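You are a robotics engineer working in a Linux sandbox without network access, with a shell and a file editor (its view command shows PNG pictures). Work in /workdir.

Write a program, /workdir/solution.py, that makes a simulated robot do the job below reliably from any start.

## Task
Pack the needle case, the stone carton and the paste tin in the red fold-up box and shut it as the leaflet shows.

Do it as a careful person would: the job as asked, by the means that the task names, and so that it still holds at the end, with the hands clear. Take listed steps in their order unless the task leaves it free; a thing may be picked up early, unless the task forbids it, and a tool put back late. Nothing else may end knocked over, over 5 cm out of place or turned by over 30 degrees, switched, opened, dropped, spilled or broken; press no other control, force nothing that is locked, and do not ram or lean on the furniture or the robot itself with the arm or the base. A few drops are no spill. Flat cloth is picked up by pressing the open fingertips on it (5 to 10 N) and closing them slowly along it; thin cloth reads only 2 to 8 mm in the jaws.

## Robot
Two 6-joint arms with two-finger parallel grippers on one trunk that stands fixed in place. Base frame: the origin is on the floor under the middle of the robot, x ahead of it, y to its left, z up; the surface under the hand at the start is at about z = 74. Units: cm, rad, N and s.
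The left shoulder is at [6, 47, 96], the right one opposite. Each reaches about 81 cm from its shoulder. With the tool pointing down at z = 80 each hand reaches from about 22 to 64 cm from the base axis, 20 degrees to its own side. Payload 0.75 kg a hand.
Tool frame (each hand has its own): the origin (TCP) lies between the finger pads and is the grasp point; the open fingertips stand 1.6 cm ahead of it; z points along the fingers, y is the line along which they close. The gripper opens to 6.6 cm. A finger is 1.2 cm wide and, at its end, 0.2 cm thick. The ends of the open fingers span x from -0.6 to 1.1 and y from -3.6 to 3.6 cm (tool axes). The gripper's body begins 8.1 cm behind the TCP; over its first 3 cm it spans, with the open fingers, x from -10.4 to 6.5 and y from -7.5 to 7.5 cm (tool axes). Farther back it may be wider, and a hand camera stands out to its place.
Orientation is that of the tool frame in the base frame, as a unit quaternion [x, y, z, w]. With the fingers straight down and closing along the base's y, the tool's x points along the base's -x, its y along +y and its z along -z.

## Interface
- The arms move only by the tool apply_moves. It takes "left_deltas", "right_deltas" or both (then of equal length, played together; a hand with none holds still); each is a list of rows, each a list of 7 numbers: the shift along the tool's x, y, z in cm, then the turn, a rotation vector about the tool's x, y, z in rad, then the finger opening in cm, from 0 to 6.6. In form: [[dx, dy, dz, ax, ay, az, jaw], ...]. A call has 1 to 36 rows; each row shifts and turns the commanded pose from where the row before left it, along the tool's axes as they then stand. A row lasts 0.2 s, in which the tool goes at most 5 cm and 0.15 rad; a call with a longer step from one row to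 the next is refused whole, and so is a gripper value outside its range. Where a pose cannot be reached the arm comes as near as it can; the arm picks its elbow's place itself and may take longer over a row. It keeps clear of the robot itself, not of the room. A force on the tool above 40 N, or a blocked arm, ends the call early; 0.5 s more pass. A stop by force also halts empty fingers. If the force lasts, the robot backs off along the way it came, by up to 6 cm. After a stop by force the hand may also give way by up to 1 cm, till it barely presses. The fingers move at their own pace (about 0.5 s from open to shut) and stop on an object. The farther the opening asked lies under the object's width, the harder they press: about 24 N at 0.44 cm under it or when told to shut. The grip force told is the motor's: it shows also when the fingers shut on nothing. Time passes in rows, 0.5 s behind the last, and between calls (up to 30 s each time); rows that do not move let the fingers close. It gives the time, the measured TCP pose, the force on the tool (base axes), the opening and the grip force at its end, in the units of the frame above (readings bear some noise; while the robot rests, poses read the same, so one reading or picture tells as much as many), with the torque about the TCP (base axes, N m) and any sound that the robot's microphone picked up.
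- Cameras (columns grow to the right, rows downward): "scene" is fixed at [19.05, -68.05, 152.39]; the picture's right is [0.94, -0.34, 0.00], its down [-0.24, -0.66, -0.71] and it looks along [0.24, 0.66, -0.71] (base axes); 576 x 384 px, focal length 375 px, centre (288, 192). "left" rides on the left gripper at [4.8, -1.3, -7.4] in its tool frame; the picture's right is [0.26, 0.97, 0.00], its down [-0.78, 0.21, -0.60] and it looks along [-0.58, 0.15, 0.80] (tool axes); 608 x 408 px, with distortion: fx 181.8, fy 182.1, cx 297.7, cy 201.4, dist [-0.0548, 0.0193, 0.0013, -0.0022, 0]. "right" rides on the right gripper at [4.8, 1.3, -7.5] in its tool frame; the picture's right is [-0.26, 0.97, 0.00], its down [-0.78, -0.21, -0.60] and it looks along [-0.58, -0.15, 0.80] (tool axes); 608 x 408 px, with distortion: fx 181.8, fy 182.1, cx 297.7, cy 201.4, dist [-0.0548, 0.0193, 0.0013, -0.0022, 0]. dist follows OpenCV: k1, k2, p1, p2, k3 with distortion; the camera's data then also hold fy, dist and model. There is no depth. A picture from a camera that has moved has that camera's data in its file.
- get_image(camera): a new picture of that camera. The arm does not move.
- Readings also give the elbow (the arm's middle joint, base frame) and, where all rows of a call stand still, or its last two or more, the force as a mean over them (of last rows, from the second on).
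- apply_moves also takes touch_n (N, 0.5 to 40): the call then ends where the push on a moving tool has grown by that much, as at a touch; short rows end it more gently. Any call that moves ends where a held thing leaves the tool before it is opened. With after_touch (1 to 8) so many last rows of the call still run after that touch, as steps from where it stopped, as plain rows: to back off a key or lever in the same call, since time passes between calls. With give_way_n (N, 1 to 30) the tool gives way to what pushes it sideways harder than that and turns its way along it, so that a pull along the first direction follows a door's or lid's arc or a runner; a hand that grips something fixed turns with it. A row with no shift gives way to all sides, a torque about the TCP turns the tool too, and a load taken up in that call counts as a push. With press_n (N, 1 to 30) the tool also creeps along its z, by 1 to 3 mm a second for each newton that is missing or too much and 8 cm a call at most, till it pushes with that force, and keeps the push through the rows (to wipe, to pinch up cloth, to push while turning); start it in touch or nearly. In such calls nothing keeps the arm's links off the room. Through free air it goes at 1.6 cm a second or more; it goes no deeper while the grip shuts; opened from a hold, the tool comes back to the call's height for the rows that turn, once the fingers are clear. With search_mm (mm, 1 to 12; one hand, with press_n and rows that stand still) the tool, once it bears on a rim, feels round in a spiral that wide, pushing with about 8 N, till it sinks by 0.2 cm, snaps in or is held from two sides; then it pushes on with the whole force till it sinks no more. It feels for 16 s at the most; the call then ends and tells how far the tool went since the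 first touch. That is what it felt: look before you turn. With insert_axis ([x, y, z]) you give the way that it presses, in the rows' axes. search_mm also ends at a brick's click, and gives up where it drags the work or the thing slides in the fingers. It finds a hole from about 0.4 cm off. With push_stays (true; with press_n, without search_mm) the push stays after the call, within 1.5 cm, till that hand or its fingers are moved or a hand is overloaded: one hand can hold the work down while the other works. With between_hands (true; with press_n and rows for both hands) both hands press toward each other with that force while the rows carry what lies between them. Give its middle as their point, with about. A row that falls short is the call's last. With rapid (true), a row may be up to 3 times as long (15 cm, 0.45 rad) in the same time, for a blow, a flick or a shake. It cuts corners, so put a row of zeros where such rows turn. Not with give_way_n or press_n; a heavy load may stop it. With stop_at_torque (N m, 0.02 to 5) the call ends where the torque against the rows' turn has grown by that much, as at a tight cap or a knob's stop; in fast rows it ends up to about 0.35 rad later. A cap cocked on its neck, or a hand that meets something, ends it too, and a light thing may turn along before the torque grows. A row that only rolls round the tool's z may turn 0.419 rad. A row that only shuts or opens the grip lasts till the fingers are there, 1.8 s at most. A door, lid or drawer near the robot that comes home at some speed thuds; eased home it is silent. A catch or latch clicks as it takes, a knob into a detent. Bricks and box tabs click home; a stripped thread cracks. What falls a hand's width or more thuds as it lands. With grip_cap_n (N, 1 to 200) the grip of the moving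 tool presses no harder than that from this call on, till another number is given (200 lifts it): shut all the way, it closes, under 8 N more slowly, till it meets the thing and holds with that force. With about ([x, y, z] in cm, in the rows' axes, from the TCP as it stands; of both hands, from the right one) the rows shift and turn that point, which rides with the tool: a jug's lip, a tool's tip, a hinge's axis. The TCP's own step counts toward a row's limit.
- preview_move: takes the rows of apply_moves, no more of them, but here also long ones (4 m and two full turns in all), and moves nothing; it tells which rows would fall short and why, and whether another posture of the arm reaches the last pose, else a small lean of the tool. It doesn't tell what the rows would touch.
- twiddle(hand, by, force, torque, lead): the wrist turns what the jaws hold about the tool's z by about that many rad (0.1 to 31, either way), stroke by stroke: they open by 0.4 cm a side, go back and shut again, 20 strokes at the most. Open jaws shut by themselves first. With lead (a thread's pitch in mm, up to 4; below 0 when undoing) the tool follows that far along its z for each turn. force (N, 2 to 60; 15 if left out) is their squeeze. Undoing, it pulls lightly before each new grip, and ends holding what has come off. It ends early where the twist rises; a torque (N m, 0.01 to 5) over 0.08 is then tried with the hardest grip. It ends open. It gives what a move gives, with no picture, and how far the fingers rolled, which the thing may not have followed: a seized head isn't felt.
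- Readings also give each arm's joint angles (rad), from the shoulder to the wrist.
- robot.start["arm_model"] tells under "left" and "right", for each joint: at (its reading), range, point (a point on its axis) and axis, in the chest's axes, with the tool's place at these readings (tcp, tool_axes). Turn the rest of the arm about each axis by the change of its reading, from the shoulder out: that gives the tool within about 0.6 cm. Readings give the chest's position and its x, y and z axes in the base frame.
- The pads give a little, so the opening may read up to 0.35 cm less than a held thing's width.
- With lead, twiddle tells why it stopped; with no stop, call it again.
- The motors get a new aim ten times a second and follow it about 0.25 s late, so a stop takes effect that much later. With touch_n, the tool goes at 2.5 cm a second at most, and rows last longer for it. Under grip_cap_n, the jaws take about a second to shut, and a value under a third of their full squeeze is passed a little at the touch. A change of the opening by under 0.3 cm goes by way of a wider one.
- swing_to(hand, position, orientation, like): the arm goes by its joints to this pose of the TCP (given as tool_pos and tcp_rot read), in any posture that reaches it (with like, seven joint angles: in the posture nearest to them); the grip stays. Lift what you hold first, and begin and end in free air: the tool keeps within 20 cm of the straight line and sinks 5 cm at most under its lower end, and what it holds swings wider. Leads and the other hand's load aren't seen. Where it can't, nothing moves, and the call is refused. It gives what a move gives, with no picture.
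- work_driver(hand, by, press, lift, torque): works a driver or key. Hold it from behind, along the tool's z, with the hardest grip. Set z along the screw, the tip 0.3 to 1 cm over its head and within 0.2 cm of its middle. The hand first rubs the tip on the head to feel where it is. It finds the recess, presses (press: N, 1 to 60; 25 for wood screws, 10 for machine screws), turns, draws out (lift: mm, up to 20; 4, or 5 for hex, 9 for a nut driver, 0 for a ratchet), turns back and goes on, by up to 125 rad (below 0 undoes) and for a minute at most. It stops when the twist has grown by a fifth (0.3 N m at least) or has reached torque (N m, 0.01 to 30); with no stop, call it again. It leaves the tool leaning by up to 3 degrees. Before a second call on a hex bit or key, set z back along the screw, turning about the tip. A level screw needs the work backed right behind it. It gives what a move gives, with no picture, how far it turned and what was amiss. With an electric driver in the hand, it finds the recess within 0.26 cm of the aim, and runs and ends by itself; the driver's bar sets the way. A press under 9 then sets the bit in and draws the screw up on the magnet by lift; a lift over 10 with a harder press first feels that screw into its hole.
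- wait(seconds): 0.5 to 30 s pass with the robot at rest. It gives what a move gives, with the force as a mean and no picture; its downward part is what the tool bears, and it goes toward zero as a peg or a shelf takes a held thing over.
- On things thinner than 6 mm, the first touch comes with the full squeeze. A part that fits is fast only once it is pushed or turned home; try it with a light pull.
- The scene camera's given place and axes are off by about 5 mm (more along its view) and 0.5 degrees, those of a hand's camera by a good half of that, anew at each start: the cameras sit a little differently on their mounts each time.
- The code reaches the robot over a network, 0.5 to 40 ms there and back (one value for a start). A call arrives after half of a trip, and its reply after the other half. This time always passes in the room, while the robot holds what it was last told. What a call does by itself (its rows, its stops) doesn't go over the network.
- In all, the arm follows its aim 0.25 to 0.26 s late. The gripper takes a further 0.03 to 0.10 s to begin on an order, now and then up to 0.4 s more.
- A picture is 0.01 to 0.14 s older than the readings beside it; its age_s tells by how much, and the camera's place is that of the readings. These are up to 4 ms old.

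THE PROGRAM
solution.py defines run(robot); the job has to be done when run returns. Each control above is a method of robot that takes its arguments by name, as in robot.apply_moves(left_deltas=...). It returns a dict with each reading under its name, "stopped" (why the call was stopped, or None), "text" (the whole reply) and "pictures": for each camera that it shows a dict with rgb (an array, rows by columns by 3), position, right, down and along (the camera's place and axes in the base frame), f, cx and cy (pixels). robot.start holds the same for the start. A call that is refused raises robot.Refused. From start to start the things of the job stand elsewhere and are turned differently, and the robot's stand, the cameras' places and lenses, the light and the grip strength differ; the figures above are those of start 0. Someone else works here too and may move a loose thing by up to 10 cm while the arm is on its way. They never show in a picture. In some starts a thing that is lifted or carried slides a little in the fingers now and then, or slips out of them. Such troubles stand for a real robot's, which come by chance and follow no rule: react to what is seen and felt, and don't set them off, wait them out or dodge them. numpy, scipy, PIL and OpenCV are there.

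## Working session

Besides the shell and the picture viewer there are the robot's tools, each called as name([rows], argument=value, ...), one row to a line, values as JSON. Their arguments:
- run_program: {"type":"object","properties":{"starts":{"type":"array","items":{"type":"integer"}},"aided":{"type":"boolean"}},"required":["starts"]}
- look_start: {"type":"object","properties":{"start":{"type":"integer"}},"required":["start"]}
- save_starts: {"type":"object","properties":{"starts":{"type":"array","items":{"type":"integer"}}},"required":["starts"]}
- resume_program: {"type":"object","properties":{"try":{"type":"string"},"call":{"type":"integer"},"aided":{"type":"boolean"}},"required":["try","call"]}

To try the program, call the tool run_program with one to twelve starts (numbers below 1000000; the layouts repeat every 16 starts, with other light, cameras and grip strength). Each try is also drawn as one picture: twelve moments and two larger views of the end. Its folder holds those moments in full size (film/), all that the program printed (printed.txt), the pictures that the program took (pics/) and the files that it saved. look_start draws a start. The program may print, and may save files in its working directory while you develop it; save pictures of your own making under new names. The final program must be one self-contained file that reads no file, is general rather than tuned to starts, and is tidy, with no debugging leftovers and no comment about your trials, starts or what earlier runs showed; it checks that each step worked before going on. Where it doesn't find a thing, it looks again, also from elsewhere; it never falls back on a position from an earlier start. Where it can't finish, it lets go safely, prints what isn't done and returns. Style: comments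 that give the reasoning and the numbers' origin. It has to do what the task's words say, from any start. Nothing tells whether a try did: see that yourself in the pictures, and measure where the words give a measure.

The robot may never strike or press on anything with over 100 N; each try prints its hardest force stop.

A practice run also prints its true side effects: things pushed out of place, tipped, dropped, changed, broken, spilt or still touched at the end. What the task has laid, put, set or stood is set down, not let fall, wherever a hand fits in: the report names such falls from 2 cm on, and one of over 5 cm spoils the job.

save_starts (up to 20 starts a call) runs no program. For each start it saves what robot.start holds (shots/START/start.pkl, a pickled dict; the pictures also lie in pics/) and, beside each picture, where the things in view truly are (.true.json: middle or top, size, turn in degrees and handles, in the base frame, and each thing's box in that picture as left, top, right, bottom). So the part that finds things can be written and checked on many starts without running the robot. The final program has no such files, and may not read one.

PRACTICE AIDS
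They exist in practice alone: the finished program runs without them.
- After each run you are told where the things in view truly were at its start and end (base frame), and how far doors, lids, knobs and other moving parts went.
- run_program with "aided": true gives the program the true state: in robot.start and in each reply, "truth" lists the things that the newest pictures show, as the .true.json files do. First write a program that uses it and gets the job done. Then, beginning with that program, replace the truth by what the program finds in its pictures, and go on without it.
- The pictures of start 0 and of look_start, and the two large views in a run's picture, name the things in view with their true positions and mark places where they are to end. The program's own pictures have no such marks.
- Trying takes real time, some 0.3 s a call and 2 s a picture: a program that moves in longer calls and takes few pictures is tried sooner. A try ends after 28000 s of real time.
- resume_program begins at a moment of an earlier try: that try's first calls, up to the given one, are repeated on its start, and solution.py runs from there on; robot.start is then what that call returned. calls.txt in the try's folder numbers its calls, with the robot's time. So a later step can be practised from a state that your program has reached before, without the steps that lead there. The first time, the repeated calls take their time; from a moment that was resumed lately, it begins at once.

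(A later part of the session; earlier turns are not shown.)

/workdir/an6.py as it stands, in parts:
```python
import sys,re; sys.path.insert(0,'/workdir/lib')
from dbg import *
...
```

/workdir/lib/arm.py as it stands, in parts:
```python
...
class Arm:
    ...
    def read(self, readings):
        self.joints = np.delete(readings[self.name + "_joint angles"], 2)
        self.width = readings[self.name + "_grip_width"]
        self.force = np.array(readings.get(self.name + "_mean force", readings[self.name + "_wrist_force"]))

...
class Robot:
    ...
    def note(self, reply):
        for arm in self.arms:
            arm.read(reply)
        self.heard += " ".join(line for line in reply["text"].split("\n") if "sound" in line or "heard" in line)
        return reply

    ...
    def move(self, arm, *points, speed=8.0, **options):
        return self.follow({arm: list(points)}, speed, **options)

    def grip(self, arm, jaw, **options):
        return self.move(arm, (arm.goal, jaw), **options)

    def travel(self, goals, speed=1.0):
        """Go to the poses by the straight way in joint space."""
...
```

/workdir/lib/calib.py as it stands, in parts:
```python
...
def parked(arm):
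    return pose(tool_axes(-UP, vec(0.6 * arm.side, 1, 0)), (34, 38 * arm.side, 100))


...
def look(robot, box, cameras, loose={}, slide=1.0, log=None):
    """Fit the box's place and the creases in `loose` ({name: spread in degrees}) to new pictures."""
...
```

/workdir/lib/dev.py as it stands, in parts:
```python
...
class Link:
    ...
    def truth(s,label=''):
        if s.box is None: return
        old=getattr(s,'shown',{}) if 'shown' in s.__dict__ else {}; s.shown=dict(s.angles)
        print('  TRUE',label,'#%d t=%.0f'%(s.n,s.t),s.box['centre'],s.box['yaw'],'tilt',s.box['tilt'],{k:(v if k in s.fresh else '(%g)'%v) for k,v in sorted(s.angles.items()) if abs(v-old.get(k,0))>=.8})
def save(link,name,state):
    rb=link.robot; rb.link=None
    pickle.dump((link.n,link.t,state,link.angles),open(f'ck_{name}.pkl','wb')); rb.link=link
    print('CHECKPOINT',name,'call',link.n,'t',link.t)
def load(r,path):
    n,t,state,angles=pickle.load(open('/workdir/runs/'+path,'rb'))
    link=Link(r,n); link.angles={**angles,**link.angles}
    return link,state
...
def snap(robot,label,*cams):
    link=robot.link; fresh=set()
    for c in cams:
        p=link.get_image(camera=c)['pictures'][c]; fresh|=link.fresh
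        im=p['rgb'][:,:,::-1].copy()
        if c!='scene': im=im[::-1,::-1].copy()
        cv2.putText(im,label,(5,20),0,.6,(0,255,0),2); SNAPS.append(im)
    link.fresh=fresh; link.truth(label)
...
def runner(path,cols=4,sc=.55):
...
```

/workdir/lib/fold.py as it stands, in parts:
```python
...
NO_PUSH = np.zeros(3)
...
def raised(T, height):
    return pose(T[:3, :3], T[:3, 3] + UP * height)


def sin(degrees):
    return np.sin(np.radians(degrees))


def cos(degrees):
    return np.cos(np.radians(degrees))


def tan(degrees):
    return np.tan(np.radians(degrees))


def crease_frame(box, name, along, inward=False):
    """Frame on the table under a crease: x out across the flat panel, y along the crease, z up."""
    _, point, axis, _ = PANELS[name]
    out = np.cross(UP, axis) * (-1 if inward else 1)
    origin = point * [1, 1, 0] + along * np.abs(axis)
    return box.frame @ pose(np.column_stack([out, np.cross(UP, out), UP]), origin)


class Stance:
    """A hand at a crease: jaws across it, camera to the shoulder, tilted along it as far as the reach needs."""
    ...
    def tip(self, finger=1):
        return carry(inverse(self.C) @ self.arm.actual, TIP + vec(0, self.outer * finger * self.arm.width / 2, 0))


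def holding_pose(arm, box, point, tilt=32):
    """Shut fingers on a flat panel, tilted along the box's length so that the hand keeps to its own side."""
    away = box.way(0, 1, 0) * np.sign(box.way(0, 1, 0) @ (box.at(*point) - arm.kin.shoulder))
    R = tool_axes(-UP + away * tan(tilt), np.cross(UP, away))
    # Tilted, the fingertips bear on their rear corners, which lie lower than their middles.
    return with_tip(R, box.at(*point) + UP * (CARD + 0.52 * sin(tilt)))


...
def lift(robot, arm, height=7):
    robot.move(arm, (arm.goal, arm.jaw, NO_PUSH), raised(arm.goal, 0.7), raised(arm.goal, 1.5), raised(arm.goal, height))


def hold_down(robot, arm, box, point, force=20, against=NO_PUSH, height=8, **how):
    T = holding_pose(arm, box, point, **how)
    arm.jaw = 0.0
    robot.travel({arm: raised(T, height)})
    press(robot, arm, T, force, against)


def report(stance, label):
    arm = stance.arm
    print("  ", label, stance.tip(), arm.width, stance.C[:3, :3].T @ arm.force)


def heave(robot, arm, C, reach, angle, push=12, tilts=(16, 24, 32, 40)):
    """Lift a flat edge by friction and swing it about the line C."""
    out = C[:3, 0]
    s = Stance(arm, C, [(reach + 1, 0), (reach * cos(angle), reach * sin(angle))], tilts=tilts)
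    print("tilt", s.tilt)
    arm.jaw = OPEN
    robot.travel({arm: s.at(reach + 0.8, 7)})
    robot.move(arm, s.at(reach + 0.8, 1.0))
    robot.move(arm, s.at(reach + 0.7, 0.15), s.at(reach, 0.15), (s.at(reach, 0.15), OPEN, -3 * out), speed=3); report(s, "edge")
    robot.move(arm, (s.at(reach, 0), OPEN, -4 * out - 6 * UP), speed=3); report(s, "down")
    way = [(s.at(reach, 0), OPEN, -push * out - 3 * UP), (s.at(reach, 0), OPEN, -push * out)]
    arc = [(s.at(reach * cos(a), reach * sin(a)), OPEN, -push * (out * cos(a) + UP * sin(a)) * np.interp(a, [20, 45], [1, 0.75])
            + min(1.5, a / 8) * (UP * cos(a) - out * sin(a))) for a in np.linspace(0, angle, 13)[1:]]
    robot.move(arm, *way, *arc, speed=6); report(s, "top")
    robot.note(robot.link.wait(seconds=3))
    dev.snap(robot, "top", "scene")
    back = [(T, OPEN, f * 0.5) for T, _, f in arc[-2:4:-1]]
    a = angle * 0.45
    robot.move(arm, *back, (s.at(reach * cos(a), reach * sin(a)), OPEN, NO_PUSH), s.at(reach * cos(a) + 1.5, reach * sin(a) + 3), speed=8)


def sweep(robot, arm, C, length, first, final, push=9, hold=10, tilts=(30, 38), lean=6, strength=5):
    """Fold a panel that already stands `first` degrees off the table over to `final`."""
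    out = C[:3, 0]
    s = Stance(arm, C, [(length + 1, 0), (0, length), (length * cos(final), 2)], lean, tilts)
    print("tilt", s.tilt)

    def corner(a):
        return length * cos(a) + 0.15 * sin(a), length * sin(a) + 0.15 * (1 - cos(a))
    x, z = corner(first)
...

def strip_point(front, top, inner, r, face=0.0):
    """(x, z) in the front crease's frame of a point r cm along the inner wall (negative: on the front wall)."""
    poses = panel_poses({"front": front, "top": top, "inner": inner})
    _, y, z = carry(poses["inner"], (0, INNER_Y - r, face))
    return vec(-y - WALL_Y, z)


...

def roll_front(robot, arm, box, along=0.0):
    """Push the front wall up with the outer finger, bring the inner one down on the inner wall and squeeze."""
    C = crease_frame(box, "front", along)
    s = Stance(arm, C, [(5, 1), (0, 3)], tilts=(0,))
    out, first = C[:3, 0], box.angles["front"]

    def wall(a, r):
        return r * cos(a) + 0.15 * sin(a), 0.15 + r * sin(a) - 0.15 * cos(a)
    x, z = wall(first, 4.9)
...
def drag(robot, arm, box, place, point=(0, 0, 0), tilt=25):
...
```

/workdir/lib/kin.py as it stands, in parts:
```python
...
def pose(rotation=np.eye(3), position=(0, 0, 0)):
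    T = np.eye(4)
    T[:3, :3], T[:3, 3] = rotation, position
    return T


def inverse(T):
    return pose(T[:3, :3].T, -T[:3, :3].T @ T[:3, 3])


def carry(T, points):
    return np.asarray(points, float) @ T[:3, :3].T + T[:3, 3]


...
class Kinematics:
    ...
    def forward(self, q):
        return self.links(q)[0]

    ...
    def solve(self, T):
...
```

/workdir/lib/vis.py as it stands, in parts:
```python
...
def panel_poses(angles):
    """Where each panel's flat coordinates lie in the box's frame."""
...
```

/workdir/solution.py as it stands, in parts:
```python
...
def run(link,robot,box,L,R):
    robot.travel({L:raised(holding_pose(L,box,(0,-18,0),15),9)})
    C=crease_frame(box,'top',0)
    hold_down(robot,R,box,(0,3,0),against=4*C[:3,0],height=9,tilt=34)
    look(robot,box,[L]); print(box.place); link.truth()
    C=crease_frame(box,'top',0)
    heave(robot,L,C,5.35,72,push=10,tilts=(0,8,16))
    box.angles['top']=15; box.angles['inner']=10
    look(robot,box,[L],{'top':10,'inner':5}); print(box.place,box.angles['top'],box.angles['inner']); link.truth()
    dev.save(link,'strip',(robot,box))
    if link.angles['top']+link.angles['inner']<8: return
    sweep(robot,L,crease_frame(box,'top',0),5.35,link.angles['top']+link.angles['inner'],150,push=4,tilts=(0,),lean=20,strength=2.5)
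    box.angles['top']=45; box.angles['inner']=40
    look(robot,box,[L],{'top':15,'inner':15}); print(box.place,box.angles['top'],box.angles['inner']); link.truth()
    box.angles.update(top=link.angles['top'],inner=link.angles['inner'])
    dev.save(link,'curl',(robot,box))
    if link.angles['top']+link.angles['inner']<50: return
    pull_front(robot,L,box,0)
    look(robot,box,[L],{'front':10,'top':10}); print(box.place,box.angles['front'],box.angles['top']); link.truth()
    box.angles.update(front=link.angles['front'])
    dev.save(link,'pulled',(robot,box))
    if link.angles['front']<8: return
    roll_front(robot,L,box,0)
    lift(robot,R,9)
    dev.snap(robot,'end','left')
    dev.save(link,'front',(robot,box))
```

resume_program(try="033_start9", call=203, aided=true)

```text
start 9: the program ran to its end; ended at 496 s after 14 calls; force stops 0; side effects: sampler is still touched; picture: runs/034_start9/film.png
truly, at the start (base frame, cm): needle case middle [55.4, 38.8, 74.9], turned 116.0 degrees; red fold-up box inside top [44.0, 9.5, 74.3], turned -180.0 degrees; stone carton middle [51.8, -41.3, 75.0], turned 166.0 degrees; paste tin middle [37.2, 41.7, 75.0], turned -68.0 degrees; red fold-up box middle [44.0, 9.6, 74.1], turned -180.0 degrees; red fold-up box inner wall middle [44.0, 26.1, 74.1], turned to 0.0 degrees (shut 90.0, open 0.0); red fold-up box wall top middle [44.0, 23.5, 74.1], turned to -0.0 degrees (shut 90.0, open 0.0); red fold-up box right back ear middle [32.5, -1.4, 74.1], turned to 0.0 degrees (shut 90.0, open 0.0); red fold-up box right lid wing middle [33.5, -12.3, 74.1], turned to 0.0 degrees (shut 90.0, open 0.0); red fold-up box front wall middle [44.0, 20.7, 74.1], turned to -0.0 degrees (shut 90.0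, open 0.0); red fold-up box right front ear middle [32.4, 20.9, 74.1], turned to -0.0 degrees (shut 90.0, open 0.0); red fold-up box left front ear middle [55.5, 20.9, 74.1], turned to -0.0 degrees (shut 90.0, open 0.0); red fold-up box right side middle [32.4, 9.6, 74.1], turned to 0.0 degrees (shut 90.0, open 0.0); red fold-up box lid middle [44.0, -12.0, 74.1], turned to 0.0 degrees (shut 90.0, open 0.0); red fold-up box back wall middle [44.0, -1.4, 74.1], turned to -0.0 degrees (shut 90.0, open 0.0); red fold-up box lid flap middle [44.1, -22.1, 74.1], turned to 0.0 degrees (shut 90.0, open 0.0)
truly, at the end (base frame, cm): needle case middle [55.4, 38.8, 74.9], turned 116.0 degrees; red fold-up box inside top [39.2, 1.5, 74.3], turned -179.0 degrees; stone carton middle [51.8, -41.3, 75.0], turned 166.0 degrees; paste tin middle [37.2, 41.7, 75.0], turned -68.0 degrees; red fold-up box middle [39.2, 1.7, 74.1], turned -179.0 degrees; red fold-up box inner wall middle [38.9, 18.2, 74.2], turned to -0.0 degrees (shut 90.0, open 0.0); red fold-up box back wall middle [39.4, -9.4, 74.1], turned to 0.1 degrees (shut 90.0, open 0.0); red fold-up box wall top middle [39.0, 15.5, 74.2], turned to -0.0 degrees (shut 90.0, open 0.0); red fold-up box right back ear middle [32.5, -6.7, 76.9], turned to 89.8 degrees (shut 90.0, open 0.0); red fold-up box left back ear middle [46.3, -6.4, 77.0], turned to 91.6 degrees (shut 90.0, open 0.0); red fold-up box front wall middle [39.0, 12.8, 74.1], turned to -0.0 degrees (shut 90.0, open 0.0); red fold-up box right side middle [29.7, 1.6, 76.5], turned to 80.9 degrees (shut 90.0, open 0.0); red fold-up box left side middle [48.8, 1.9, 76.5], turned to 78.1 degrees (shut 90.0, open 0.0); red fold-up box left front ear middle [45.9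, 10.7, 77.1], turned to 79.8 degrees (shut 90.0, open 0.0); red fold-up box right front ear middle [32.3, 10.5, 77.0], turned to 78.4 degrees (shut 90.0, open 0.0); red fold-up box lid middle [39.6, -19.9, 74.2], turned to -0.1 degrees (shut 90.0, open 0.0)
truly, parts that move: red fold-up box inner wall turns from 90 (shut) to 0 (open) degrees: 0 at the start, 0 to 0 on the way, -0 at the end; red fold-up box wall top turns from 90 (shut) to 0 (open) degrees: -0 at the start, -0.1 to -0 on the way, -0 at the end; red fold-up box right back ear turns from 90 (shut) to 0 (open) degrees: 0 at the start, -2.8 to 153.6 on the way, 89.8 at the end; red fold-up box right lid wing turns from 90 (shut) to 0 (open) degrees: 0 at the start, 0 to 97.6 on the way, 97.5 at the end; red fold-up box front wall turns from 90 (shut) to 0 (open) degrees: -0 at the start, -0 to 0.1 on the way, -0 at the end; red fold-up box right front ear turns from 90 (shut) to 0 (open) degrees: -0 at the start, -0 to 78.5 on the way, 78.4 at the end; red fold-up box left front ear turns from 90 (shut) to 0 (open) degrees: -0 at the start, -0 to 79.9 on the way, 79.8 at the end; red fold-up box right side turns from 90 (shut) to 0 (open) degrees: 0 at the start, 0 to 83.5 on the way, 80.9 at the end
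[ 39.42   2.08 181.43]
  TRUE  #208 t=478 [39.2, 1.7, 74.1] -179.0 tilt 0 {'back ear+': 89.8, 'back ear-': 91.6, 'front ear+': 78.4, 'front ear-': 79.8, 'side+': 80.9, 'side-': 78.1, 'wing+': '(97.6)', 'wing-': '(101.7)'}
tilt 0
   edge [ 4.97 -0.17  0.46] 6.6 [ 1.56  2.46 -0.7 ]
   down [4.77 0.05 0.33] 6.57 [-0.8  -3.88 15.8 ]
   top [1.71 0.39 4.57] 6.6 [5.42 4.77 1.1 ]
  TRUE top #215 t=493 [39.2, 1.7, 74.1] -179.0 tilt 0 {}
[ 39.43   2.05 181.61] 4.699351858539607 8.07691631679046
  TRUE  #217 t=496 [39.2, 1.7, 74.1] -179.0 tilt 0 {}
CHECKPOINT strip call 217 t 495.6
```

```bash
cd /workdir; cat > an7.py <<'E'
import sys; sys.path.insert(0,'lib')
from fold import *
import pickle
K={'left':Kinematics(1),'right':Kinematics(-1)}
for run in sys.argv[1:]:
    log=pickle.load(open(f'runs/{run}/log.pkl','rb'))
    for e in log:
        if e['name']!='apply_moves': continue
        for n,a in e['arms'].items():
            if n+'_deltas' not in e['kw']: continue
            k=K[n]; qg=k.solve(a['goal'])-a['offsets']; qa=k.solve(a['aim'])
            A=k.forward(a['q']+a['offsets'])
            err=carry(A,TIP)-carry(a['goal'],TIP)
            print(e['n'],n[0],'err',err,'dq',np.degrees(a['q']-qg),'lag',np.degrees(qa-a['q']),'h',a['heading'].round(0).astype(int))
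E
python an7.py 034_start9; python an7.py 033_start9 | tail -42 | head -22
```

```text
204 l err [0.16 0.07 0.09] dq [-0.34  0.29 -0.69  0.15  0.94 -0.09] lag [ 0.04 -2.54  0.84 -0.4  -0.44  0.44] h [-1 -1  1 -1  1  1]
205 r err [-0.05 -0.13  0.14] dq [-0.   -0.24 -0.02 -0.68  0.44  0.35] lag [ 0.22 -2.41  0.17  0.98 -0.64 -0.75] h [ 1 -1  1  1 -1 -1]
206 r err [-0.29 -0.04 -0.42] dq [ 0.11  0.41  0.07  0.26  0.14 -0.43] lag [ 0.11 -0.41 -0.8   0.04 -0.34  0.03] h [ 1  1 -1  1 -1 -1]
207 r err [-0.03  0.19 -0.12] dq [ 0.17  0.3  -0.29  0.17 -0.15 -0.31] lag [ 0.36  0.51  0.27 -0.56  0.26 -0.09] h [ 1  0 -1  1  0 -1]
209 l err [ 0.   -0.06  0.12] dq [-0.04  0.24 -0.71  0.18  1.02 -0.35] lag [ 0.26 -0.24 -0.2  -0.43 -0.52  0.7 ] h [ 1  1 -1 -1  1  1]
210 l err [-0.22  0.02  0.04] dq [ 0.14 -0.09  0.04  0.02  0.48 -0.23] lag [ 0.08  0.09  0.11  0.28 -0.68 -0.17] h [ 1  1  1  1 -1 -1]
211 l err [ 0.19 -0.37  0.33] dq [ 0.12 -0.12 -0.61  0.26  0.31  0.18] lag [ 0.33 -1.05 -0.46  0.3  -0.76  0.17] h [ 1  0 -1  1 -1  1]
212 l err [-0.03 -0.56  0.36] dq [ 0.46 -0.32 -0.26  0.4  -0.06  0.28] lag [ 0.06  0.82  0.46  0.18 -0.41 -0.07] h [ 1  1  1  1 -1  1]
213 l err [-0.4   0.04 -0.56] dq [ 0.3   0.71 -0.06 -0.07  0.37  0.17] lag [ 0.07 -0.08 -0.44  0.1  -0.14  0.18] h [ 0  1  0 -1  1  1]
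216 l err [-0.23  0.19  0.13] dq [ 0.11 -0.2  -0.01 -0.42  0.92  0.13] lag [-0.41 -2.2   0.16  0.17 -0.42 -0.53] h [-1 -1  1 -1  1 -1]
178 l err [ 0.15  0.23 -0.07] dq [-0.25  0.1  -0.26 -1.15  0.35  0.81] lag [-0.05 -0.1  -0.19  1.45 -0.55 -1.21] h [-1  1  0  1 -1 -1]
179 l err [ 0.18  0.28 -0.18] dq [-0.25  0.12  0.09 -0.35 -0.26 -0.11] lag [-0.05  1.62  0.83 -0.53  0.01 -0.29] h [-1  1  1 -1 -1 -1]
180 r err [ 0.08 -0.17 -0.2 ] dq [-0.27  0.32 -0.14  0.18  0.26 -0.3 ] lag [ 0.49 -0.32 -0.78 -0.43  0.24  0.65] h [ 1  1 -1 -1  1  1]
182 r err [-0.04 -0.18 -0.14] dq [-0.23  0.19 -0.07  0.48  0.4  -0.18] lag [ 0.45 -0.19 -0.92 -0.18  0.1  -0.22] h [ 1  1 -1  1  1 -1]
185 r err [ 0.23 -0.11  0.19] dq [-0.41 -0.26  0.03  0.27 -0.02 -0.6 ] lag [ 0.11 -2.33 -0.99  0.03  0.52  0.2 ] h [-1 -1 -1  1  1 -1]
186 r err [ 0.21 -0.15 -0.15] dq [-0.42  0.35 -0.29  0.17  0.35 -0.24] lag [ 0.12 -2.54  0.44  0.13 -0.55 -0.16] h [-1 -1  1  1 -1 -1]
187 r err [-0.02 -0.18 -0.11] dq [-0.08  0.    0.21 -0.01  0.04  0.09] lag [ 0.3  -2.48 -0.06 -0.24 -0.24  0.26] h [ 1 -1  1 -1 -1  1]
190 r err [ 0.23 -0.24  0.08] dq [-0.35 -0.16  0.04 -0.23  0.22 -0.11] lag [ 0.05 -2.18 -0.94 -0.02  0.28  0.46] h [-1 -1 -1 -1  1  1]
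191 r err [ 0.11 -0.2  -0.55] dq [-0.21  0.64 -0.18 -0.04 -0.1   0.02] lag [-0.09 -0.64 -0.91 -0.21  0.6  -0.42] h [-1  1 -1 -1  1 -1]
193 r err [-0.07 -0.24 -0.34] dq [-0.16 -0.06  0.79  0.12 -0.38 -0.02] lag [ 0.09  0.06 -1.89  0.18  0.88  0.37] h [ 0  1 -1  1  1  1]
196 r err [ 0.1  -0.17  0.22] dq [-0.31 -0.28  0.1   0.32  0.17 -0.39] lag [ 0.01 -2.72 -1.17 -0.14  0.33  0.42] h [-1 -1 -1  1  1  0]
197 r err [ 0.2  -0.17  0.01] dq [-0.27  0.06 -0.12  0.    0.03  0.06] lag [-0.03 -2.96  0.27  0.3  -0.23 -0.46] h [-1 -1  1  1 -1 -1]
198 r err [ 0.08 -0.24 -0.34] dq [-0.2   0.32 -0.02 -0.08  0.04  0.12] lag [-0.1  -0.32 -1.08 -0.17  0.46  0.23] h [-1  1 -1 -1  1  1]
201 r err [ 0.23 -0.4   0.23] dq [-0.39 -0.64  0.76 -0.16 -0.34 -0.22] lag [ 0.09 -2.37 -1.83 -0.09  0.84  0.57] h [-1 -1 -1 -1  1  1]
202 l err [ 0.23 -0.01  0.19] dq [-0.13  0.08 -0.65 -0.67  0.54  1.03] lag [-0.17 -2.51 -0.26  0.42 -0.04 -0.68] h [-1 -1 -1 -1  1  1]
204 l err [0.22 0.1  0.15] dq [-0.34  0.29 -0.86 -0.14  1.11  0.09] lag [ 0.04 -2.54  1.01 -0.11 -0.61  0.26] h [-1 -1  1 -1  1  1]
205 r err [ 0.07 -0.1   0.23] dq [-0.15 -0.28 -0.11 -0.63  0.4  -0.04] lag [ 0.37 -2.2   0.26  0.93 -0.6  -0.36] h [ 1 -1  1  1 -1 -1]
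206 r err [ 0.16  0.05 -0.05] dq [-0.03  0.21 -0.38 -0.39 -0.06 -0.18] lag [ 0.25 -0.21 -0.56  0.69 -0.14 -0.22] h [ 1  1 -1  1 -1 -1]
207 r err [ 0.21  0.04 -0.08] dq [-0.03  0.21 -0.28  0.   -0.29  0.48] lag [ 0.54  0.5   0.21 -0.48  0.01 -0.88] h [ 1  0 -1  1  0 -1]
208 l err [0.05 0.01 0.1 ] dq [ 0.02  0.15 -0.54 -0.21  0.75 -0.21] lag [ 0.2  -0.15 -0.38 -0.04 -0.25  0.56] h [ 1  1 -1 -1  1  1]
209 l err [-0.3   0.06  0.04] dq [ 0.02 -0.26  0.44  0.48  0.13 -0.6 ] lag [ 0.2   0.26 -0.29 -0.18 -0.33  0.2 ] h [ 1  1  1  1 -1 -1]
210 l err [ 0.17 -0.16  0.2 ] dq [ 0.   -0.05 -0.43  0.04  0.29  0.1 ] lag [ 0.45 -1.12 -0.64  0.52 -0.73  0.25] h [ 1  0 -1  1 -1  1]
```

```bash
cd /workdir; python - <<'E'
import re
s=open('lib/fold.py').read()
s=s.replace('''        return carry(inverse(self.C) @ self.arm.actual, TIP + vec(0, self.outer * finger * self.arm.width / 2, 0))
''','''        T = inverse(self.C) @ self.arm.actual
        return carry(T, TIP + vec(0, self.outer * finger * self.arm.width / 2, 0)) - UP * 0.52 * abs(T[2, 0])


def engage(robot, s, x, z):
    """Bring the outer finger down beside an edge at x and shut the jaws till its pad bears on it."""
    arm, asked = s.arm, z + 0.1
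    arm.jaw = OPEN
    robot.travel({arm: s.at(x + 0.8, 7)})
    robot.move(arm, s.at(x + 0.8, z + 1.5), s.at(x + 0.8, z + 0.7))
    for _ in range(4):
        robot.move(arm, s.at(x + 0.8, asked), speed=3); report(s, "low")
        if s.tip()[2] < z + 0.07:
            break
        asked -= s.tip()[2] - z
    jaw = float(np.clip(OPEN - 2 * (s.tip()[0] - x + 0.3), 3.6, 5.6))
    robot.grip(arm, jaw); report(s, "edge")
    return jaw
''')
a=s.index('def heave'); b=s.index('def sweep')
s=s[:a]+'''def heave(robot, arm, C, reach, angle, push=12, tilts=(16, 24, 32, 40), hold=3):
    """Lift a flat edge by friction and swing it about the line C."""
    out = C[:3, 0]
    s = Stance(arm, C, [(reach + 1, 0), (reach * cos(angle), reach * sin(angle))], tilts=tilts)
    print("tilt", s.tilt)
    jaw = engage(robot, s, reach, 0.03)

    def at(a):
        return s.at(reach * cos(a), reach * sin(a), jaw=jaw)
    robot.move(arm, (at(0), jaw, -4 * out - 6 * UP), (at(0), jaw, -push * out - 3 * UP), speed=3); report(s, "down")
    arc = [(at(a), jaw, -push * (out * cos(a) + UP * sin(a)) * np.interp(a, [20, 45], [1, 0.75])
            + min(1.5, a / 8) * (UP * cos(a) - out * sin(a))) for a in np.linspace(0, angle, 13)]
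    robot.move(arm, *arc, speed=6); report(s, "top")
    robot.note(robot.link.wait(seconds=hold))
    dev.snap(robot, "top", "scene")
    back = [(T, jaw, f * 0.5) for T, _, f in arc[-2:5:-1]]
    a = angle * 0.45
    robot.move(arm, *back, (at(a), jaw, NO_PUSH), (at(a), OPEN), raised(at(a), 3), speed=8)


'''+s[b:]
open('lib/fold.py','w').write(s)
E
```

```text
(no output)
```

resume_program(try="033_start9", call=203, aided=true)

```text
start 9: the program ran to its end; ended at 497 s after 16 calls; force stops 0; side effects: sampler is still touched; picture: runs/035_start9/film.png
truly, at the start (base frame, cm): needle case middle [55.4, 38.8, 74.9], turned 116.0 degrees; red fold-up box inside top [44.0, 9.5, 74.3], turned -180.0 degrees; stone carton middle [51.8, -41.3, 75.0], turned 166.0 degrees; paste tin middle [37.2, 41.7, 75.0], turned -68.0 degrees; red fold-up box middle [44.0, 9.6, 74.1], turned -180.0 degrees; red fold-up box inner wall middle [44.0, 26.1, 74.1], turned to 0.0 degrees (shut 90.0, open 0.0); red fold-up box wall top middle [44.0, 23.5, 74.1], turned to -0.0 degrees (shut 90.0, open 0.0); red fold-up box right back ear middle [32.5, -1.4, 74.1], turned to 0.0 degrees (shut 90.0, open 0.0); red fold-up box right lid wing middle [33.5, -12.3, 74.1], turned to 0.0 degrees (shut 90.0, open 0.0); red fold-up box front wall middle [44.0, 20.7, 74.1], turned to -0.0 degrees (shut 90.0, open 0.0); red fold-up box right front ear middle [32.4, 20.9, 74.1], turned to -0.0 degrees (shut 90.0, open 0.0); red fold-up box left front ear middle [55.5, 20.9, 74.1], turned to -0.0 degrees (shut 90.0, open 0.0); red fold-up box right side middle [32.4, 9.6, 74.1], turned to 0.0 degrees (shut 90.0, open 0.0); red fold-up box lid middle [44.0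, -12.0, 74.1], turned to 0.0 degrees (shut 90.0, open 0.0); red fold-up box back wall middle [44.0, -1.4, 74.1], turned to -0.0 degrees (shut 90.0, open 0.0); red fold-up box lid flap middle [44.1, -22.1, 74.1], turned to 0.0 degrees (shut 90.0, open 0.0)
truly, at the end (base frame, cm): needle case middle [55.4, 38.8, 74.9], turned 116.0 degrees; red fold-up box inside top [39.3, 1.4, 74.3], turned -180.0 degrees; stone carton middle [51.8, -41.3, 75.0], turned 166.0 degrees; paste tin middle [37.2, 41.7, 75.0], turned -68.0 degrees; red fold-up box middle [39.2, 1.6, 74.1], turned -180.0 degrees; red fold-up box inner wall middle [39.2, 18.1, 74.3], turned to 1.1 degrees (shut 90.0, open 0.0); red fold-up box back wall middle [39.3, -9.5, 74.2], turned to 0.2 degrees (shut 90.0, open 0.0); red fold-up box wall top middle [39.2, 15.4, 74.2], turned to 1.0 degrees (shut 90.0, open 0.0); red fold-up box right back ear middle [32.4, -6.8, 76.9], turned to 89.8 degrees (shut 90.0, open 0.0); red fold-up box left back ear middle [46.3, -6.6, 77.0], turned to 91.6 degrees (shut 90.0, open 0.0); red fold-up box front wall middle [39.2, 12.7, 74.2], turned to 0.3 degrees (shut 90.0, open 0.0); red fold-up box right side middle [29.7, 1.5, 76.5], turned to 80.9 degrees (shut 90.0, open 0.0); red fold-up box left side middle [48.9, 1.6, 76.5], turned to 78.1 degrees (shut 90.0, open 0.0); red fold-up box left front ear middle [46.0, 10.4, 77.1], turned to 79.8 degrees (shut 90.0, open 0.0); red fold-up box right front ear middle [32.5, 10.4, 77.0], turned to 78.4 degrees (shut 90.0, open 0.0); red fold-up box lid middle [39.4, -20.1, 74.2], turned to -0.2 degrees (shut 90.0, open 0.0)
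truly, parts that move: red fold-up box inner wall turns from 90 (shut) to 0 (open) degrees: 0 at the start, -0.2 to 1.1 on the way, 1.1 at the end; red fold-up box wall top turns from 90 (shut) to 0 (open) degrees: -0 at the start, -0.1 to 1 on the way, 1 at the end; red fold-up box right back ear turns from 90 (shut) to 0 (open) degrees: 0 at the start, 0 to 89.9 on the way, 89.8 at the end; red fold-up box right lid wing turns from 90 (shut) to 0 (open) degrees: 0 at the start, 0 to 0 on the way, 0 at the end; red fold-up box front wall turns from 90 (shut) to 0 (open) degrees: -0 at the start, -0 to 0.3 on the way, 0.3 at the end; red fold-up box right front ear turns from 90 (shut) to 0 (open) degrees: -0 at the start, -0 to 78.4 on the way, 78.4 at the end; red fold-up box left front ear turns from 90 (shut) to 0 (open) degrees: -0 at the start, -0 to 79.8 on the way, 79.8 at the end; red fold-up box right side turns from 90 (shut) to 0 (open) degrees: 0 at the start, 0 to 80.9 on the way, 80.9 at the end
[ 39.35   2.02 181.44]
  TRUE  #208 t=478 [39.1, 1.7, 74.1] -179.0 tilt 0 {'back ear+': 89.8, 'back ear-': 91.6, 'front ear+': 78.4, 'front ear-': 79.8, 'side+': 80.9, 'side-': 78.1, 'wing+': '(97.6)', 'wing-': '(101.7)'}
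tilt 0
   low [6.27 0.29 0.13] 6.6 [3.57 2.61 6.3 ]
   low [6.22 0.22 0.08] 6.6 [4.19 3.6  7.6 ]
   edge [5.31 0.18 0.11] 4.36 [4.05 0.92 5.44]
   down [5.23 0.04 0.1 ] 4.46 [11.58  3.01 -2.6 ]
   top [1.84 0.38 4.45] 4.29 [5.55 5.76 1.3 ]
  TRUE top #217 t=494 [39.3, 1.6, 74.1] -180.0 tilt 0 {'inner': 1.1, 'top': 1.0}
[ 39.56   1.9  180.91] 0.9903609690123801 7.558537063412672
  TRUE  #219 t=497 [39.2, 1.6, 74.1] -180.0 tilt 0 {}
CHECKPOINT strip call 219 t 497.1
```

```bash
cd /workdir; python - <<'E'
s=open('lib/fold.py').read()
s=s.replace("def heave(robot, arm, C, reach, angle, push=12, tilts=(16, 24, 32, 40), hold=3):","def heave(robot, arm, C, reach, angle, push=(12, 12, 9), tilts=(16, 24, 32, 40), hold=3):")
s=s.replace("(at(0), jaw, -push * out - 3 * UP), speed=3)","(at(0), jaw, -push[0] * out - 3 * UP), speed=3)")
s=s.replace("-push * (out * cos(a) + UP * sin(a)) * np.interp(a, [20, 45], [1, 0.75])","-np.interp(a, [0, 20, 45], push) * (out * cos(a) + UP * sin(a))")
s=s.replace('''    robot.move(arm, *arc, speed=6); report(s, "top")
''','''    for i in range(0,13,3) if reach<6 else (0,):
        robot.move(arm, *(arc[i:i+3] if reach<6 else arc), speed=6); report(s, "top")
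        if reach<6: dev.snap(robot, "arc", arm.name)
''')
open('lib/fold.py','w').write(s)
s=open('solution.py').read()
s=s.replace("against=4*C[:3,0],height=9,tilt=34","force=27,against=7*C[:3,0],height=9,tilt=34").replace("push=10,tilts=(0,8,16)","push=(12,16,16),tilts=(0,8,16)")
open('solution.py','w').write(s)
E
```

```text
(no output)
```

resume_program(try="033_start9", call=203, aided=true)

```text
start 9: the program ran to its end; ended at 523 s after 33 calls; force stops 0; side effects: sampler is still touched; picture: runs/036_start9/film.png
truly, at the start (base frame, cm): needle case middle [55.4, 38.8, 74.9], turned 116.0 degrees; red fold-up box inside top [44.0, 9.5, 74.3], turned -180.0 degrees; stone carton middle [51.8, -41.3, 75.0], turned 166.0 degrees; paste tin middle [37.2, 41.7, 75.0], turned -68.0 degrees; red fold-up box middle [44.0, 9.6, 74.1], turned -180.0 degrees; red fold-up box inner wall middle [44.0, 26.1, 74.1], turned to 0.0 degrees (shut 90.0, open 0.0); red fold-up box wall top middle [44.0, 23.5, 74.1], turned to -0.0 degrees (shut 90.0, open 0.0); red fold-up box right back ear middle [32.5, -1.4, 74.1], turned to 0.0 degrees (shut 90.0, open 0.0); red fold-up box right lid wing middle [33.5, -12.3, 74.1], turned to 0.0 degrees (shut 90.0, open 0.0); red fold-up box front wall middle [44.0, 20.7, 74.1], turned to -0.0 degrees (shut 90.0, open 0.0); red fold-up box right front ear middle [32.4, 20.9, 74.1], turned to -0.0 degrees (shut 90.0, open 0.0); red fold-up box left front ear middle [55.5, 20.9, 74.1], turned to -0.0 degrees (shut 90.0, open 0.0); red fold-up box right side middle [32.4, 9.6, 74.1], turned to 0.0 degrees (shut 90.0, open 0.0); red fold-up box lid middle [44.0, -12.0, 74.1], turned to 0.0 degrees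 (shut 90.0, open 0.0); red fold-up box back wall middle [44.0, -1.4, 74.1], turned to -0.0 degrees (shut 90.0, open 0.0); red fold-up box lid flap middle [44.1, -22.1, 74.1], turned to 0.0 degrees (shut 90.0, open 0.0)
truly, at the end (base frame, cm): needle case middle [55.4, 38.8, 74.9], turned 116.0 degrees; red fold-up box inside top [39.1, 1.2, 74.3], turned -179.0 degrees; stone carton middle [51.8, -41.3, 75.0], turned 166.0 degrees; paste tin middle [37.2, 41.7, 75.0], turned -68.0 degrees; red fold-up box middle [39.1, 1.3, 74.1], turned -179.0 degrees; red fold-up box inner wall middle [38.8, 16.0, 79.0], turned to 7.8 degrees (shut 90.0, open 0.0); red fold-up box wall top middle [38.8, 14.3, 77.0], turned to 10.7 degrees (shut 90.0, open 0.0); red fold-up box back wall middle [39.3, -9.7, 74.2], turned to 0.2 degrees (shut 90.0, open 0.0); red fold-up box right back ear middle [32.2, -7.1, 77.0], turned to 89.8 degrees (shut 90.0, open 0.0); red fold-up box left back ear middle [46.2, -6.8, 77.1], turned to 91.6 degrees (shut 90.0, open 0.0); red fold-up box front wall middle [38.9, 12.0, 75.4], turned to 32.5 degrees (shut 90.0, open 0.0); red fold-up box right side middle [29.4, 1.2, 76.5], turned to 78.7 degrees (shut 90.0, open 0.0); red fold-up box left side middle [48.7, 1.5, 76.5], turned to 78.0 degrees (shut 90.0, open 0.0); red fold-up box left front ear middle [45.7, 10.3, 77.1], turned to 80.0 degrees (shut 90.0, open 0.0); red fold-up box right front ear middle [32.1, 10.1, 77.1], turned to 78.6 degrees (shut 90.0, open 0.0); red fold-up box lid middle [39.5, -20.3, 74.2], turned to -0.2 degrees (shut 90.0, open 0.0)
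truly, parts that move: red fold-up box inner wall turns from 90 (shut) to 0 (open) degrees: 0 at the start, 0 to 18.4 on the way, 7.8 at the end; red fold-up box wall top turns from 90 (shut) to 0 (open) degrees: -0 at the start, -0 to 17.9 on the way, 10.7 at the end; red fold-up box right back ear turns from 90 (shut) to 0 (open) degrees: 0 at the start, 0 to 89.9 on the way, 89.8 at the end; red fold-up box right lid wing turns from 90 (shut) to 0 (open) degrees: 0 at the start, 0 to 0 on the way, 0 at the end; red fold-up box front wall turns from 90 (shut) to 0 (open) degrees: -0 at the start, -0.1 to 60 on the way, 32.5 at the end; red fold-up box right front ear turns from 90 (shut) to 0 (open) degrees: -0 at the start, -0 to 81.5 on the way, 78.6 at the end; red fold-up box left front ear turns from 90 (shut) to 0 (open) degrees: -0 at the start, -0 to 81.1 on the way, 80 at the end; red fold-up box right side turns from 90 (shut) to 0 (open) degrees: 0 at the start, 0 to 80.9 on the way, 78.7 at the end
[ 39.18   2.03 181.29]
  TRUE  #208 t=479 [39.1, 1.6, 74.1] -179.0 tilt 0 {'back ear+': 89.8, 'back ear-': 91.6, 'front ear+': 78.4, 'front ear-': 79.8, 'side+': 80.9, 'side-': 78.1, 'wing+': '(97.6)', 'wing-': '(101.7)'}
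tilt 0
   low [6.2  0.22 0.15] 6.6 [1.41 0.57 2.8 ]
   low [6.23 0.25 0.06] 6.6 [2.44 1.55 6.  ]
   edge [5.21 0.2  0.13] 4.26 [4.48 2.41 4.46]
   down [ 5.04 -0.05  0.17] 4.39 [12.78  3.61 -2.  ]
   top [ 4.97 -0.17  0.7 ] 4.36 [ 9.95 -2.22 -5.6 ]
  TRUE arc #216 t=489 [39.2, 1.4, 74.1] 180.0 tilt 0 {'front': 2.9, 'top': 0.8}
   top [4.94 0.18 1.15] 4.29 [ 7.05 -2.16 -3.9 ]
  TRUE arc #218 t=490 [39.1, 1.4, 74.1] -179.0 tilt 0 {'front': 4.1, 'inner': 1.8, 'top': 2.3}
   top [4.82 0.4  1.71] 4.32 [ 9.34 -2.71 -3.6 ]
  TRUE arc #220 t=492 [39.0, 1.4, 74.1] -179.0 tilt 0 {'front': 5.2, 'inner': 3.9, 'top': 4.5}
   top [4.46 0.4  2.56] 4.42 [18.03  0.99  2.4 ]
  TRUE arc #222 t=493 [39.0, 1.4, 74.1] -179.0 tilt 0 {'front': 3.6, 'inner': 11.2, 'top': 11.5}
   top [4.11 0.4  2.88] 4.42 [18.07  2.99  3.2 ]
  TRUE arc #224 t=494 [39.0, 1.4, 74.1] -179.0 tilt 0 {'front': -0.0, 'inner': 17.1, 'top': 17.8}
  TRUE top #226 t=497 [39.0, 1.3, 74.1] -179.0 tilt 0 {'inner': 18.4}
[ 39.41   1.68 181.48] 7.187223588174877 8.332372725947897
  TRUE  #228 t=501 [39.1, 1.3, 74.1] -179.0 tilt 0 {'inner': 7.3, 'top': 9.4}
CHECKPOINT strip call 228 t 500.8
tilt 0
   edge [ 4.82 -0.17  0.65] 6.6 [4.59 3.28 1.3 ]
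   over [-2.95 -0.26  2.14] 3.27 [8.92 4.37 4.4 ]
  TRUE held #234 t=520 [39.1, 1.3, 74.1] -179.0 tilt 0 {'front': 60.0, 'front ear+': 81.5, 'front ear-': 81.1, 'side+': 78.8, 'top': 10.4}
[ 39.18   1.74 182.02] 33.307314632904806 29.209158197307477
  TRUE  #236 t=523 [39.1, 1.3, 74.1] -179.0 tilt 0 {'front': 32.5, 'front ear+': 78.6, 'front ear-': 80.0}
CHECKPOINT curl call 236 t 522.7
```

```bash
cd /workdir; python - <<'E'
s=open('lib/fold.py').read()
s=s.replace('''    for i in range(0,13,3) if reach<6 else (0,):
        robot.move(arm, *(arc[i:i+3] if reach<6 else arc), speed=6); report(s, "top")
        if reach<6: dev.snap(robot, "arc", arm.name)
''','''    robot.move(arm, *arc, speed=6); report(s, "top")
''')
a=s.index('def strip_point'); b=s.index('def roll_front')
s=s[:a]+'''class Hem:
    """The free end of a row of panels, as a hand at its edge sees it. A shape gives the row's crease angles."""

    def __init__(self, arm, box, row, length, depth=2.0):
        self.arm, self.row, self.length, self.depth = arm, row, length, depth
        self.stance = Stance(arm, crease_frame(box, row[0], 0), [(5, 3)], tilts=(0,))
        self.local = inverse(self.stance.C) @ box.frame

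    def at(self, shape, jaw=None, back=0.0):
        """The edge on the outer finger's pad. The hand lies no flatter than 45 degrees, or it would meet the table."""
        _, hinge, axis, _ = PANELS[self.row[-1]]
        T = self.local @ panel_poses(dict(zip(self.row, shape)))[self.row[-1]]
        x, _, z = carry(T, hinge * [1, 1, 0] + np.cross(UP, axis) * self.length)
        slope = max(45, sum(shape))
        if jaw is None:
            jaw = CARD + self.depth * tan(slope - sum(shape)) if slope > sum(shape) + 3 else 0.0
        x, z = x - self.depth * cos(slope), max(z - self.depth * sin(slope), 0.2)
        return self.stance.at(x + back, z, 90 - slope, max(jaw, CARD)), jaw

    def way(self, start, end, push=NO_PUSH, n=8):
        return [(*self.at(np.add(start, share * np.subtract(end, start))), share * push) for share in np.linspace(0, 1, n + 1)[1:]]

    def take(self, robot, shape):
        T, self.arm.jaw = self.at(shape, 3.2, 2.8)
        robot.travel({self.arm: raised(T, 6)})
        robot.move(self.arm, raised(T, 1), speed=6)
        robot.move(self.arm, T, self.at(shape, 3.2), self.at(shape, 2.3), self.at(shape), speed=3)

    def release(self, robot, shape):
        T, _ = self.at(shape)
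        robot.move(self.arm, (T, 0.0, NO_PUSH), (T, 3.5), T, T @ pose(position=(0, 0, -4)))


'''+s[b:]
open('lib/fold.py','w').write(s)
E
cat > solution.py <<'E'
import sys; sys.path.insert(0,'/workdir/lib')
from fold import *
@dev.runner('036_start9/ck_strip.pkl',4,.5)
def run(link,robot,box,L,R):
    lift(robot,R,9)
    robot.travel({L:raised(holding_pose(L,box,(0,-24,0),15),12)})
    drag(robot,R,box,vec(38,9,180),(0,3,0),tilt=34); print(box.place); link.truth()
    C=crease_frame(box,'front',0); out=C[:3,0]
    robot.travel({L:raised(holding_pose(L,box,(0,-18,0),15),9)})
    hold_down(robot,R,box,(0,3,0),height=9,tilt=34)
    look(robot,box,[L],{'top':5,'inner':5}); print(box.place,box.angles['top'],box.angles['inner']); link.truth()
    dev.save(link,'p3',(robot,box))
    h=Hem(L,box,('front','top','inner'),4.65)
    a=(0,box.angles['top'],box.angles['inner'])
    h.take(robot,a); report(h.stance,'taken'); dev.snap(robot,'taken','left')
    b=(3,23,23); c=(55,18,18); d=(22,25,25); e=(20,62,62); f=(26,36,36)
    robot.move(L,*h.way(a,b),speed=4); report(h.stance,'grip'); dev.snap(robot,'grip','left')
    robot.move(L,*h.way(b,c,5*(UP*cos(55)-out*sin(55))),speed=5); link.wait(seconds=4); report(h.stance,'pulled'); dev.snap(robot,'pulled','left')
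    robot.move(L,*h.way(c,d),speed=5)
    lift(robot,R,9); robot.travel({R:parked(R)})
    robot.move(L,*h.way(d,e),speed=7); link.wait(seconds=8); report(h.stance,'curled'); dev.snap(robot,'curled','left','scene')
    robot.move(L,*h.way(e,f),speed=7)
    h.release(robot,f)
    box.angles.update(zip(h.row,f))
    robot.travel({L:raised(holding_pose(L,box,(0,-18,0),15),12)})
    hold_down(robot,R,box,(0,3,0),height=9,tilt=34,against=3*out)
    look(robot,box,[L],{'front':8,'top':8,'inner':8}); print(box.place,[box.angles[n] for n in h.row]); link.truth()
    dev.snap(robot,'rest','left')
    dev.save(link,'curl',(robot,box))
    if link.angles['front']<12: return
    roll_front(robot,L,box,0)
    lift(robot,R,9)
    dev.snap(robot,'end','left')
    dev.save(link,'front',(robot,box))
E
```

```text
(no output)
```

resume_program(try="036_start9", call=228, aided=true)

```text
start 9: the program ran to its end; ended at 599 s after 52 calls; force stops 1, the hardest at 40 N; side effects: sampler front is still touched; sampler roll is still touched; sampler inner is still touched; picture: runs/037_start9/film.png
truly, at the start (base frame, cm): needle case middle [55.4, 38.8, 74.9], turned 116.0 degrees; red fold-up box inside top [44.0, 9.5, 74.3], turned -180.0 degrees; stone carton middle [51.8, -41.3, 75.0], turned 166.0 degrees; paste tin middle [37.2, 41.7, 75.0], turned -68.0 degrees; red fold-up box middle [44.0, 9.6, 74.1], turned -180.0 degrees; red fold-up box inner wall middle [44.0, 26.1, 74.1], turned to 0.0 degrees (shut 90.0, open 0.0); red fold-up box wall top middle [44.0, 23.5, 74.1], turned to -0.0 degrees (shut 90.0, open 0.0); red fold-up box right back ear middle [32.5, -1.4, 74.1], turned to 0.0 degrees (shut 90.0, open 0.0); red fold-up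 box right lid wing middle [33.5, -12.3, 74.1], turned to 0.0 degrees (shut 90.0, open 0.0); red fold-up box front wall middle [44.0, 20.7, 74.1], turned to -0.0 degrees (shut 90.0, open 0.0); red fold-up box right front ear middle [32.4, 20.9, 74.1], turned to -0.0 degrees (shut 90.0, open 0.0); red fold-up box left front ear middle [55.5, 20.9, 74.1], turned to -0.0 degrees (shut 90.0, open 0.0); red fold-up box right side middle [32.4, 9.6, 74.1], turned to 0.0 degrees (shut 90.0, open 0.0); red fold-up box lid middle [44.0, -12.0, 74.1], turned to 0.0 degrees (shut 90.0, open 0.0); red fold-up box back wall middle [44.0, -1.4, 74.1], turned to -0.0 degrees (shut 90.0, open 0.0); red fold-up box lid flap middle [44.1, -22.1, 74.1], turned to 0.0 degrees (shut 90.0, open 0.0)
truly, at the end (base frame, cm): needle case middle [55.4, 38.8, 74.9], turned 116.0 degrees; red fold-up box inside top [37.5, 7.6, 76.6], turned -177.0 degrees; stone carton middle [51.8, -41.3, 75.0], turned 166.0 degrees; paste tin middle [37.2, 41.7, 75.0], turned -68.0 degrees; red fold-up box middle [37.5, 7.8, 76.5], turned -177.0 degrees; red fold-up box inner wall middle [37.1, 16.1, 83.2], turned to 100.3 degrees (shut 90.0, open 0.0); red fold-up box wall top middle [37.0, 18.4, 82.7], turned to 10.7 degrees (shut 90.0, open 0.0); red fold-up box front wall middle [37.1, 17.3, 80.2], turned to 55.8 degrees (shut 90.0, open 0.0); red fold-up box left front ear middle [43.7, 16.2, 80.7], turned to 83.0 degrees (shut 90.0, open 0.0); red fold-up box right front ear middle [30.6, 15.6, 80.7], turned to 83.2 degrees (shut 90.0, open 0.0); red fold-up box left side middle [46.9, 7.8, 78.9], turned to 83.1 degrees (shut 90.0, open 0.0); red fold-up box left back ear middle [44.6, -0.5, 77.7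], turned to 90.9 degrees (shut 90.0, open 0.0); red fold-up box right side middle [28.1, 7.0, 78.8], turned to 83.4 degrees (shut 90.0, open 0.0); red fold-up box right back ear middle [31.2, -1.2, 77.6], turned to 89.1 degrees (shut 90.0, open 0.0); red fold-up box back wall middle [38.0, -3.1, 74.7], turned to 5.1 degrees (shut 90.0, open 0.0); red fold-up box lid middle [38.5, -13.6, 74.4], turned to 4.1 degrees (shut 90.0, open 0.0)
truly, parts that move: red fold-up box inner wall turns from 90 (shut) to 0 (open) degrees: 0 at the start, 0 to 100.9 on the way, 100.3 at the end; red fold-up box wall top turns from 90 (shut) to 0 (open) degrees: -0 at the start, -0 to 26.2 on the way, 10.7 at the end; red fold-up box right back ear turns from 90 (shut) to 0 (open) degrees: 0 at the start, 0 to 89.9 on the way, 89.1 at the end; red fold-up box right lid wing turns from 90 (shut) to 0 (open) degrees: 0 at the start, 0 to 0 on the way, 0 at the end; red fold-up box front wall turns from 90 (shut) to 0 (open) degrees: -0 at the start, -0.1 to 94.3 on the way, 55.8 at the end; red fold-up box right front ear turns from 90 (shut) to 0 (open) degrees: -0 at the start, -0 to 113.4 on the way, 83.2 at the end; red fold-up box left front ear turns from 90 (shut) to 0 (open) degrees: -0 at the start, -0 to 110.1 on the way, 83 at the end; red fold-up box right side turns from 90 (shut) to 0 (open) degrees: 0 at the start, 0 to 83.7 on the way, 83.4 at the end
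3.3
   taken [ 8.41 -0.43  0.48] 1.35 [-0.34 -1.09  2.8 ]
  TRUE taken #245 t=531 [37.7, 8.3, 74.1] -179.0 tilt 0 {'front': 1.1, 'inner': 7.9, 'top': 10.1}
   grip [ 7.11 -0.09  2.65] 0.2 [ 3.71  2.97 -2.9 ]
  TRUE grip #247 t=534 [37.6, 8.3, 74.1] -178.0 tilt 0 {'front': 3.5, 'inner': 20.4, 'top': 23.9}
   pulled [ 2.29 -0.07  7.73] 0.17 [ 4.02  5.96 -5.7 ]
  TRUE pulled #250 t=540 [37.6, 8.2, 74.1] -178.0 tilt 0 {'front': 64.6, 'front ear+': 83.0, 'front ear-': 82.5, 'inner': 10.9, 'side+': 78.9, 'top': 14.3}
   curled [ 2.34 -0.23  4.53] 0.17 [8.86 4.28 6.3 ]
  TRUE curled #257 t=562 [37.8, 7.9, 74.2] -178.0 tilt 0 {'front': 26.2, 'front ear+': 78.3, 'front ear-': 79.7, 'inner': 93.7, 'top': 24.2}
[ 37.62   8.34 182.32] [np.float64(26.455692904150162), np.float64(31.940753865935427), np.float64(34.494125858182564)]
  TRUE  #264 t=577 [37.5, 8.1, 74.1] -178.0 tilt 0 {'front': 29.3, 'inner': 54.8, 'top': 12.1}
  TRUE rest #265 t=577 [37.5, 8.1, 74.1] -178.0 tilt 0 {}
CHECKPOINT curl call 265 t 577.4
   up [0.09 0.06 3.89] 6.6 [9.9 7.1 6.8]
  TRUE up #269 t=587 [37.5, 8.1, 74.1] -178.0 tilt 0 {'front': 92.5, 'front ear+': 101.1, 'front ear-': 100.6, 'side+': 78.1}
   a [-0.07 -0.31  4.18] 4.32 [17.21  9.81 19.8 ]
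  TRUE a #271 t=589 [37.5, 8.0, 74.1] -179.0 tilt 0 {'front': 94.3, 'front ear+': 113.4, 'front ear-': 110.1, 'inner': 65.7, 'top': 19.5}
   [272 t=590.0] ['stopped in row 4 (left hand): the force on the tool passed its limit at 40 N (the readings are from after the stop); the commanded pose is now the measured one']
STOP stopped in row 4 (left hand): the force on the tool passed its limit at 40 N (the readings are from after the stop); the commanded pose is now the measured one []
   b [ 0.34 -0.58  4.2 ] 4.82 [ 3.91 -2.36  6.6 ]
  TRUE b #273 t=590 [37.6, 7.9, 74.1] -179.0 tilt 0 {'front': 84.0, 'front ear+': 88.1, 'front ear-': 88.1, 'inner': 75.1, 'side+': 79.1, 'side-': 79.1, 'top': 3.9}
   c [-0.41 -0.99  3.8 ] 4.36 [ 5.01  2.7  23.  ]
  TRUE c #275 t=592 [38.3, 6.1, 74.1] -177.0 tilt 0 {'front': 72.1, 'front ear+': 91.1, 'front ear-': 91.3, 'inner': 99.8}
   home [ 0.18 -0.96  3.49] 4.36 [-10.9   -6.93  25.34]
  TRUE home #277 t=593 [38.3, 6.1, 74.2] -177.0 tilt 0 {'front': 65.7, 'front ear+': 85.0, 'front ear-': 85.0, 'side+': 82.8, 'side-': 82.8, 'top': 9.5}
  TRUE end #280 t=599 [37.5, 7.8, 76.5] -177.0 tilt 10 {'back': 5.1, 'front': 55.8, 'front ear+': 83.2, 'front ear-': 83.0, 'lid': 4.1, 'top': 10.7}
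CHECKPOINT front call 280 t 599.0
```

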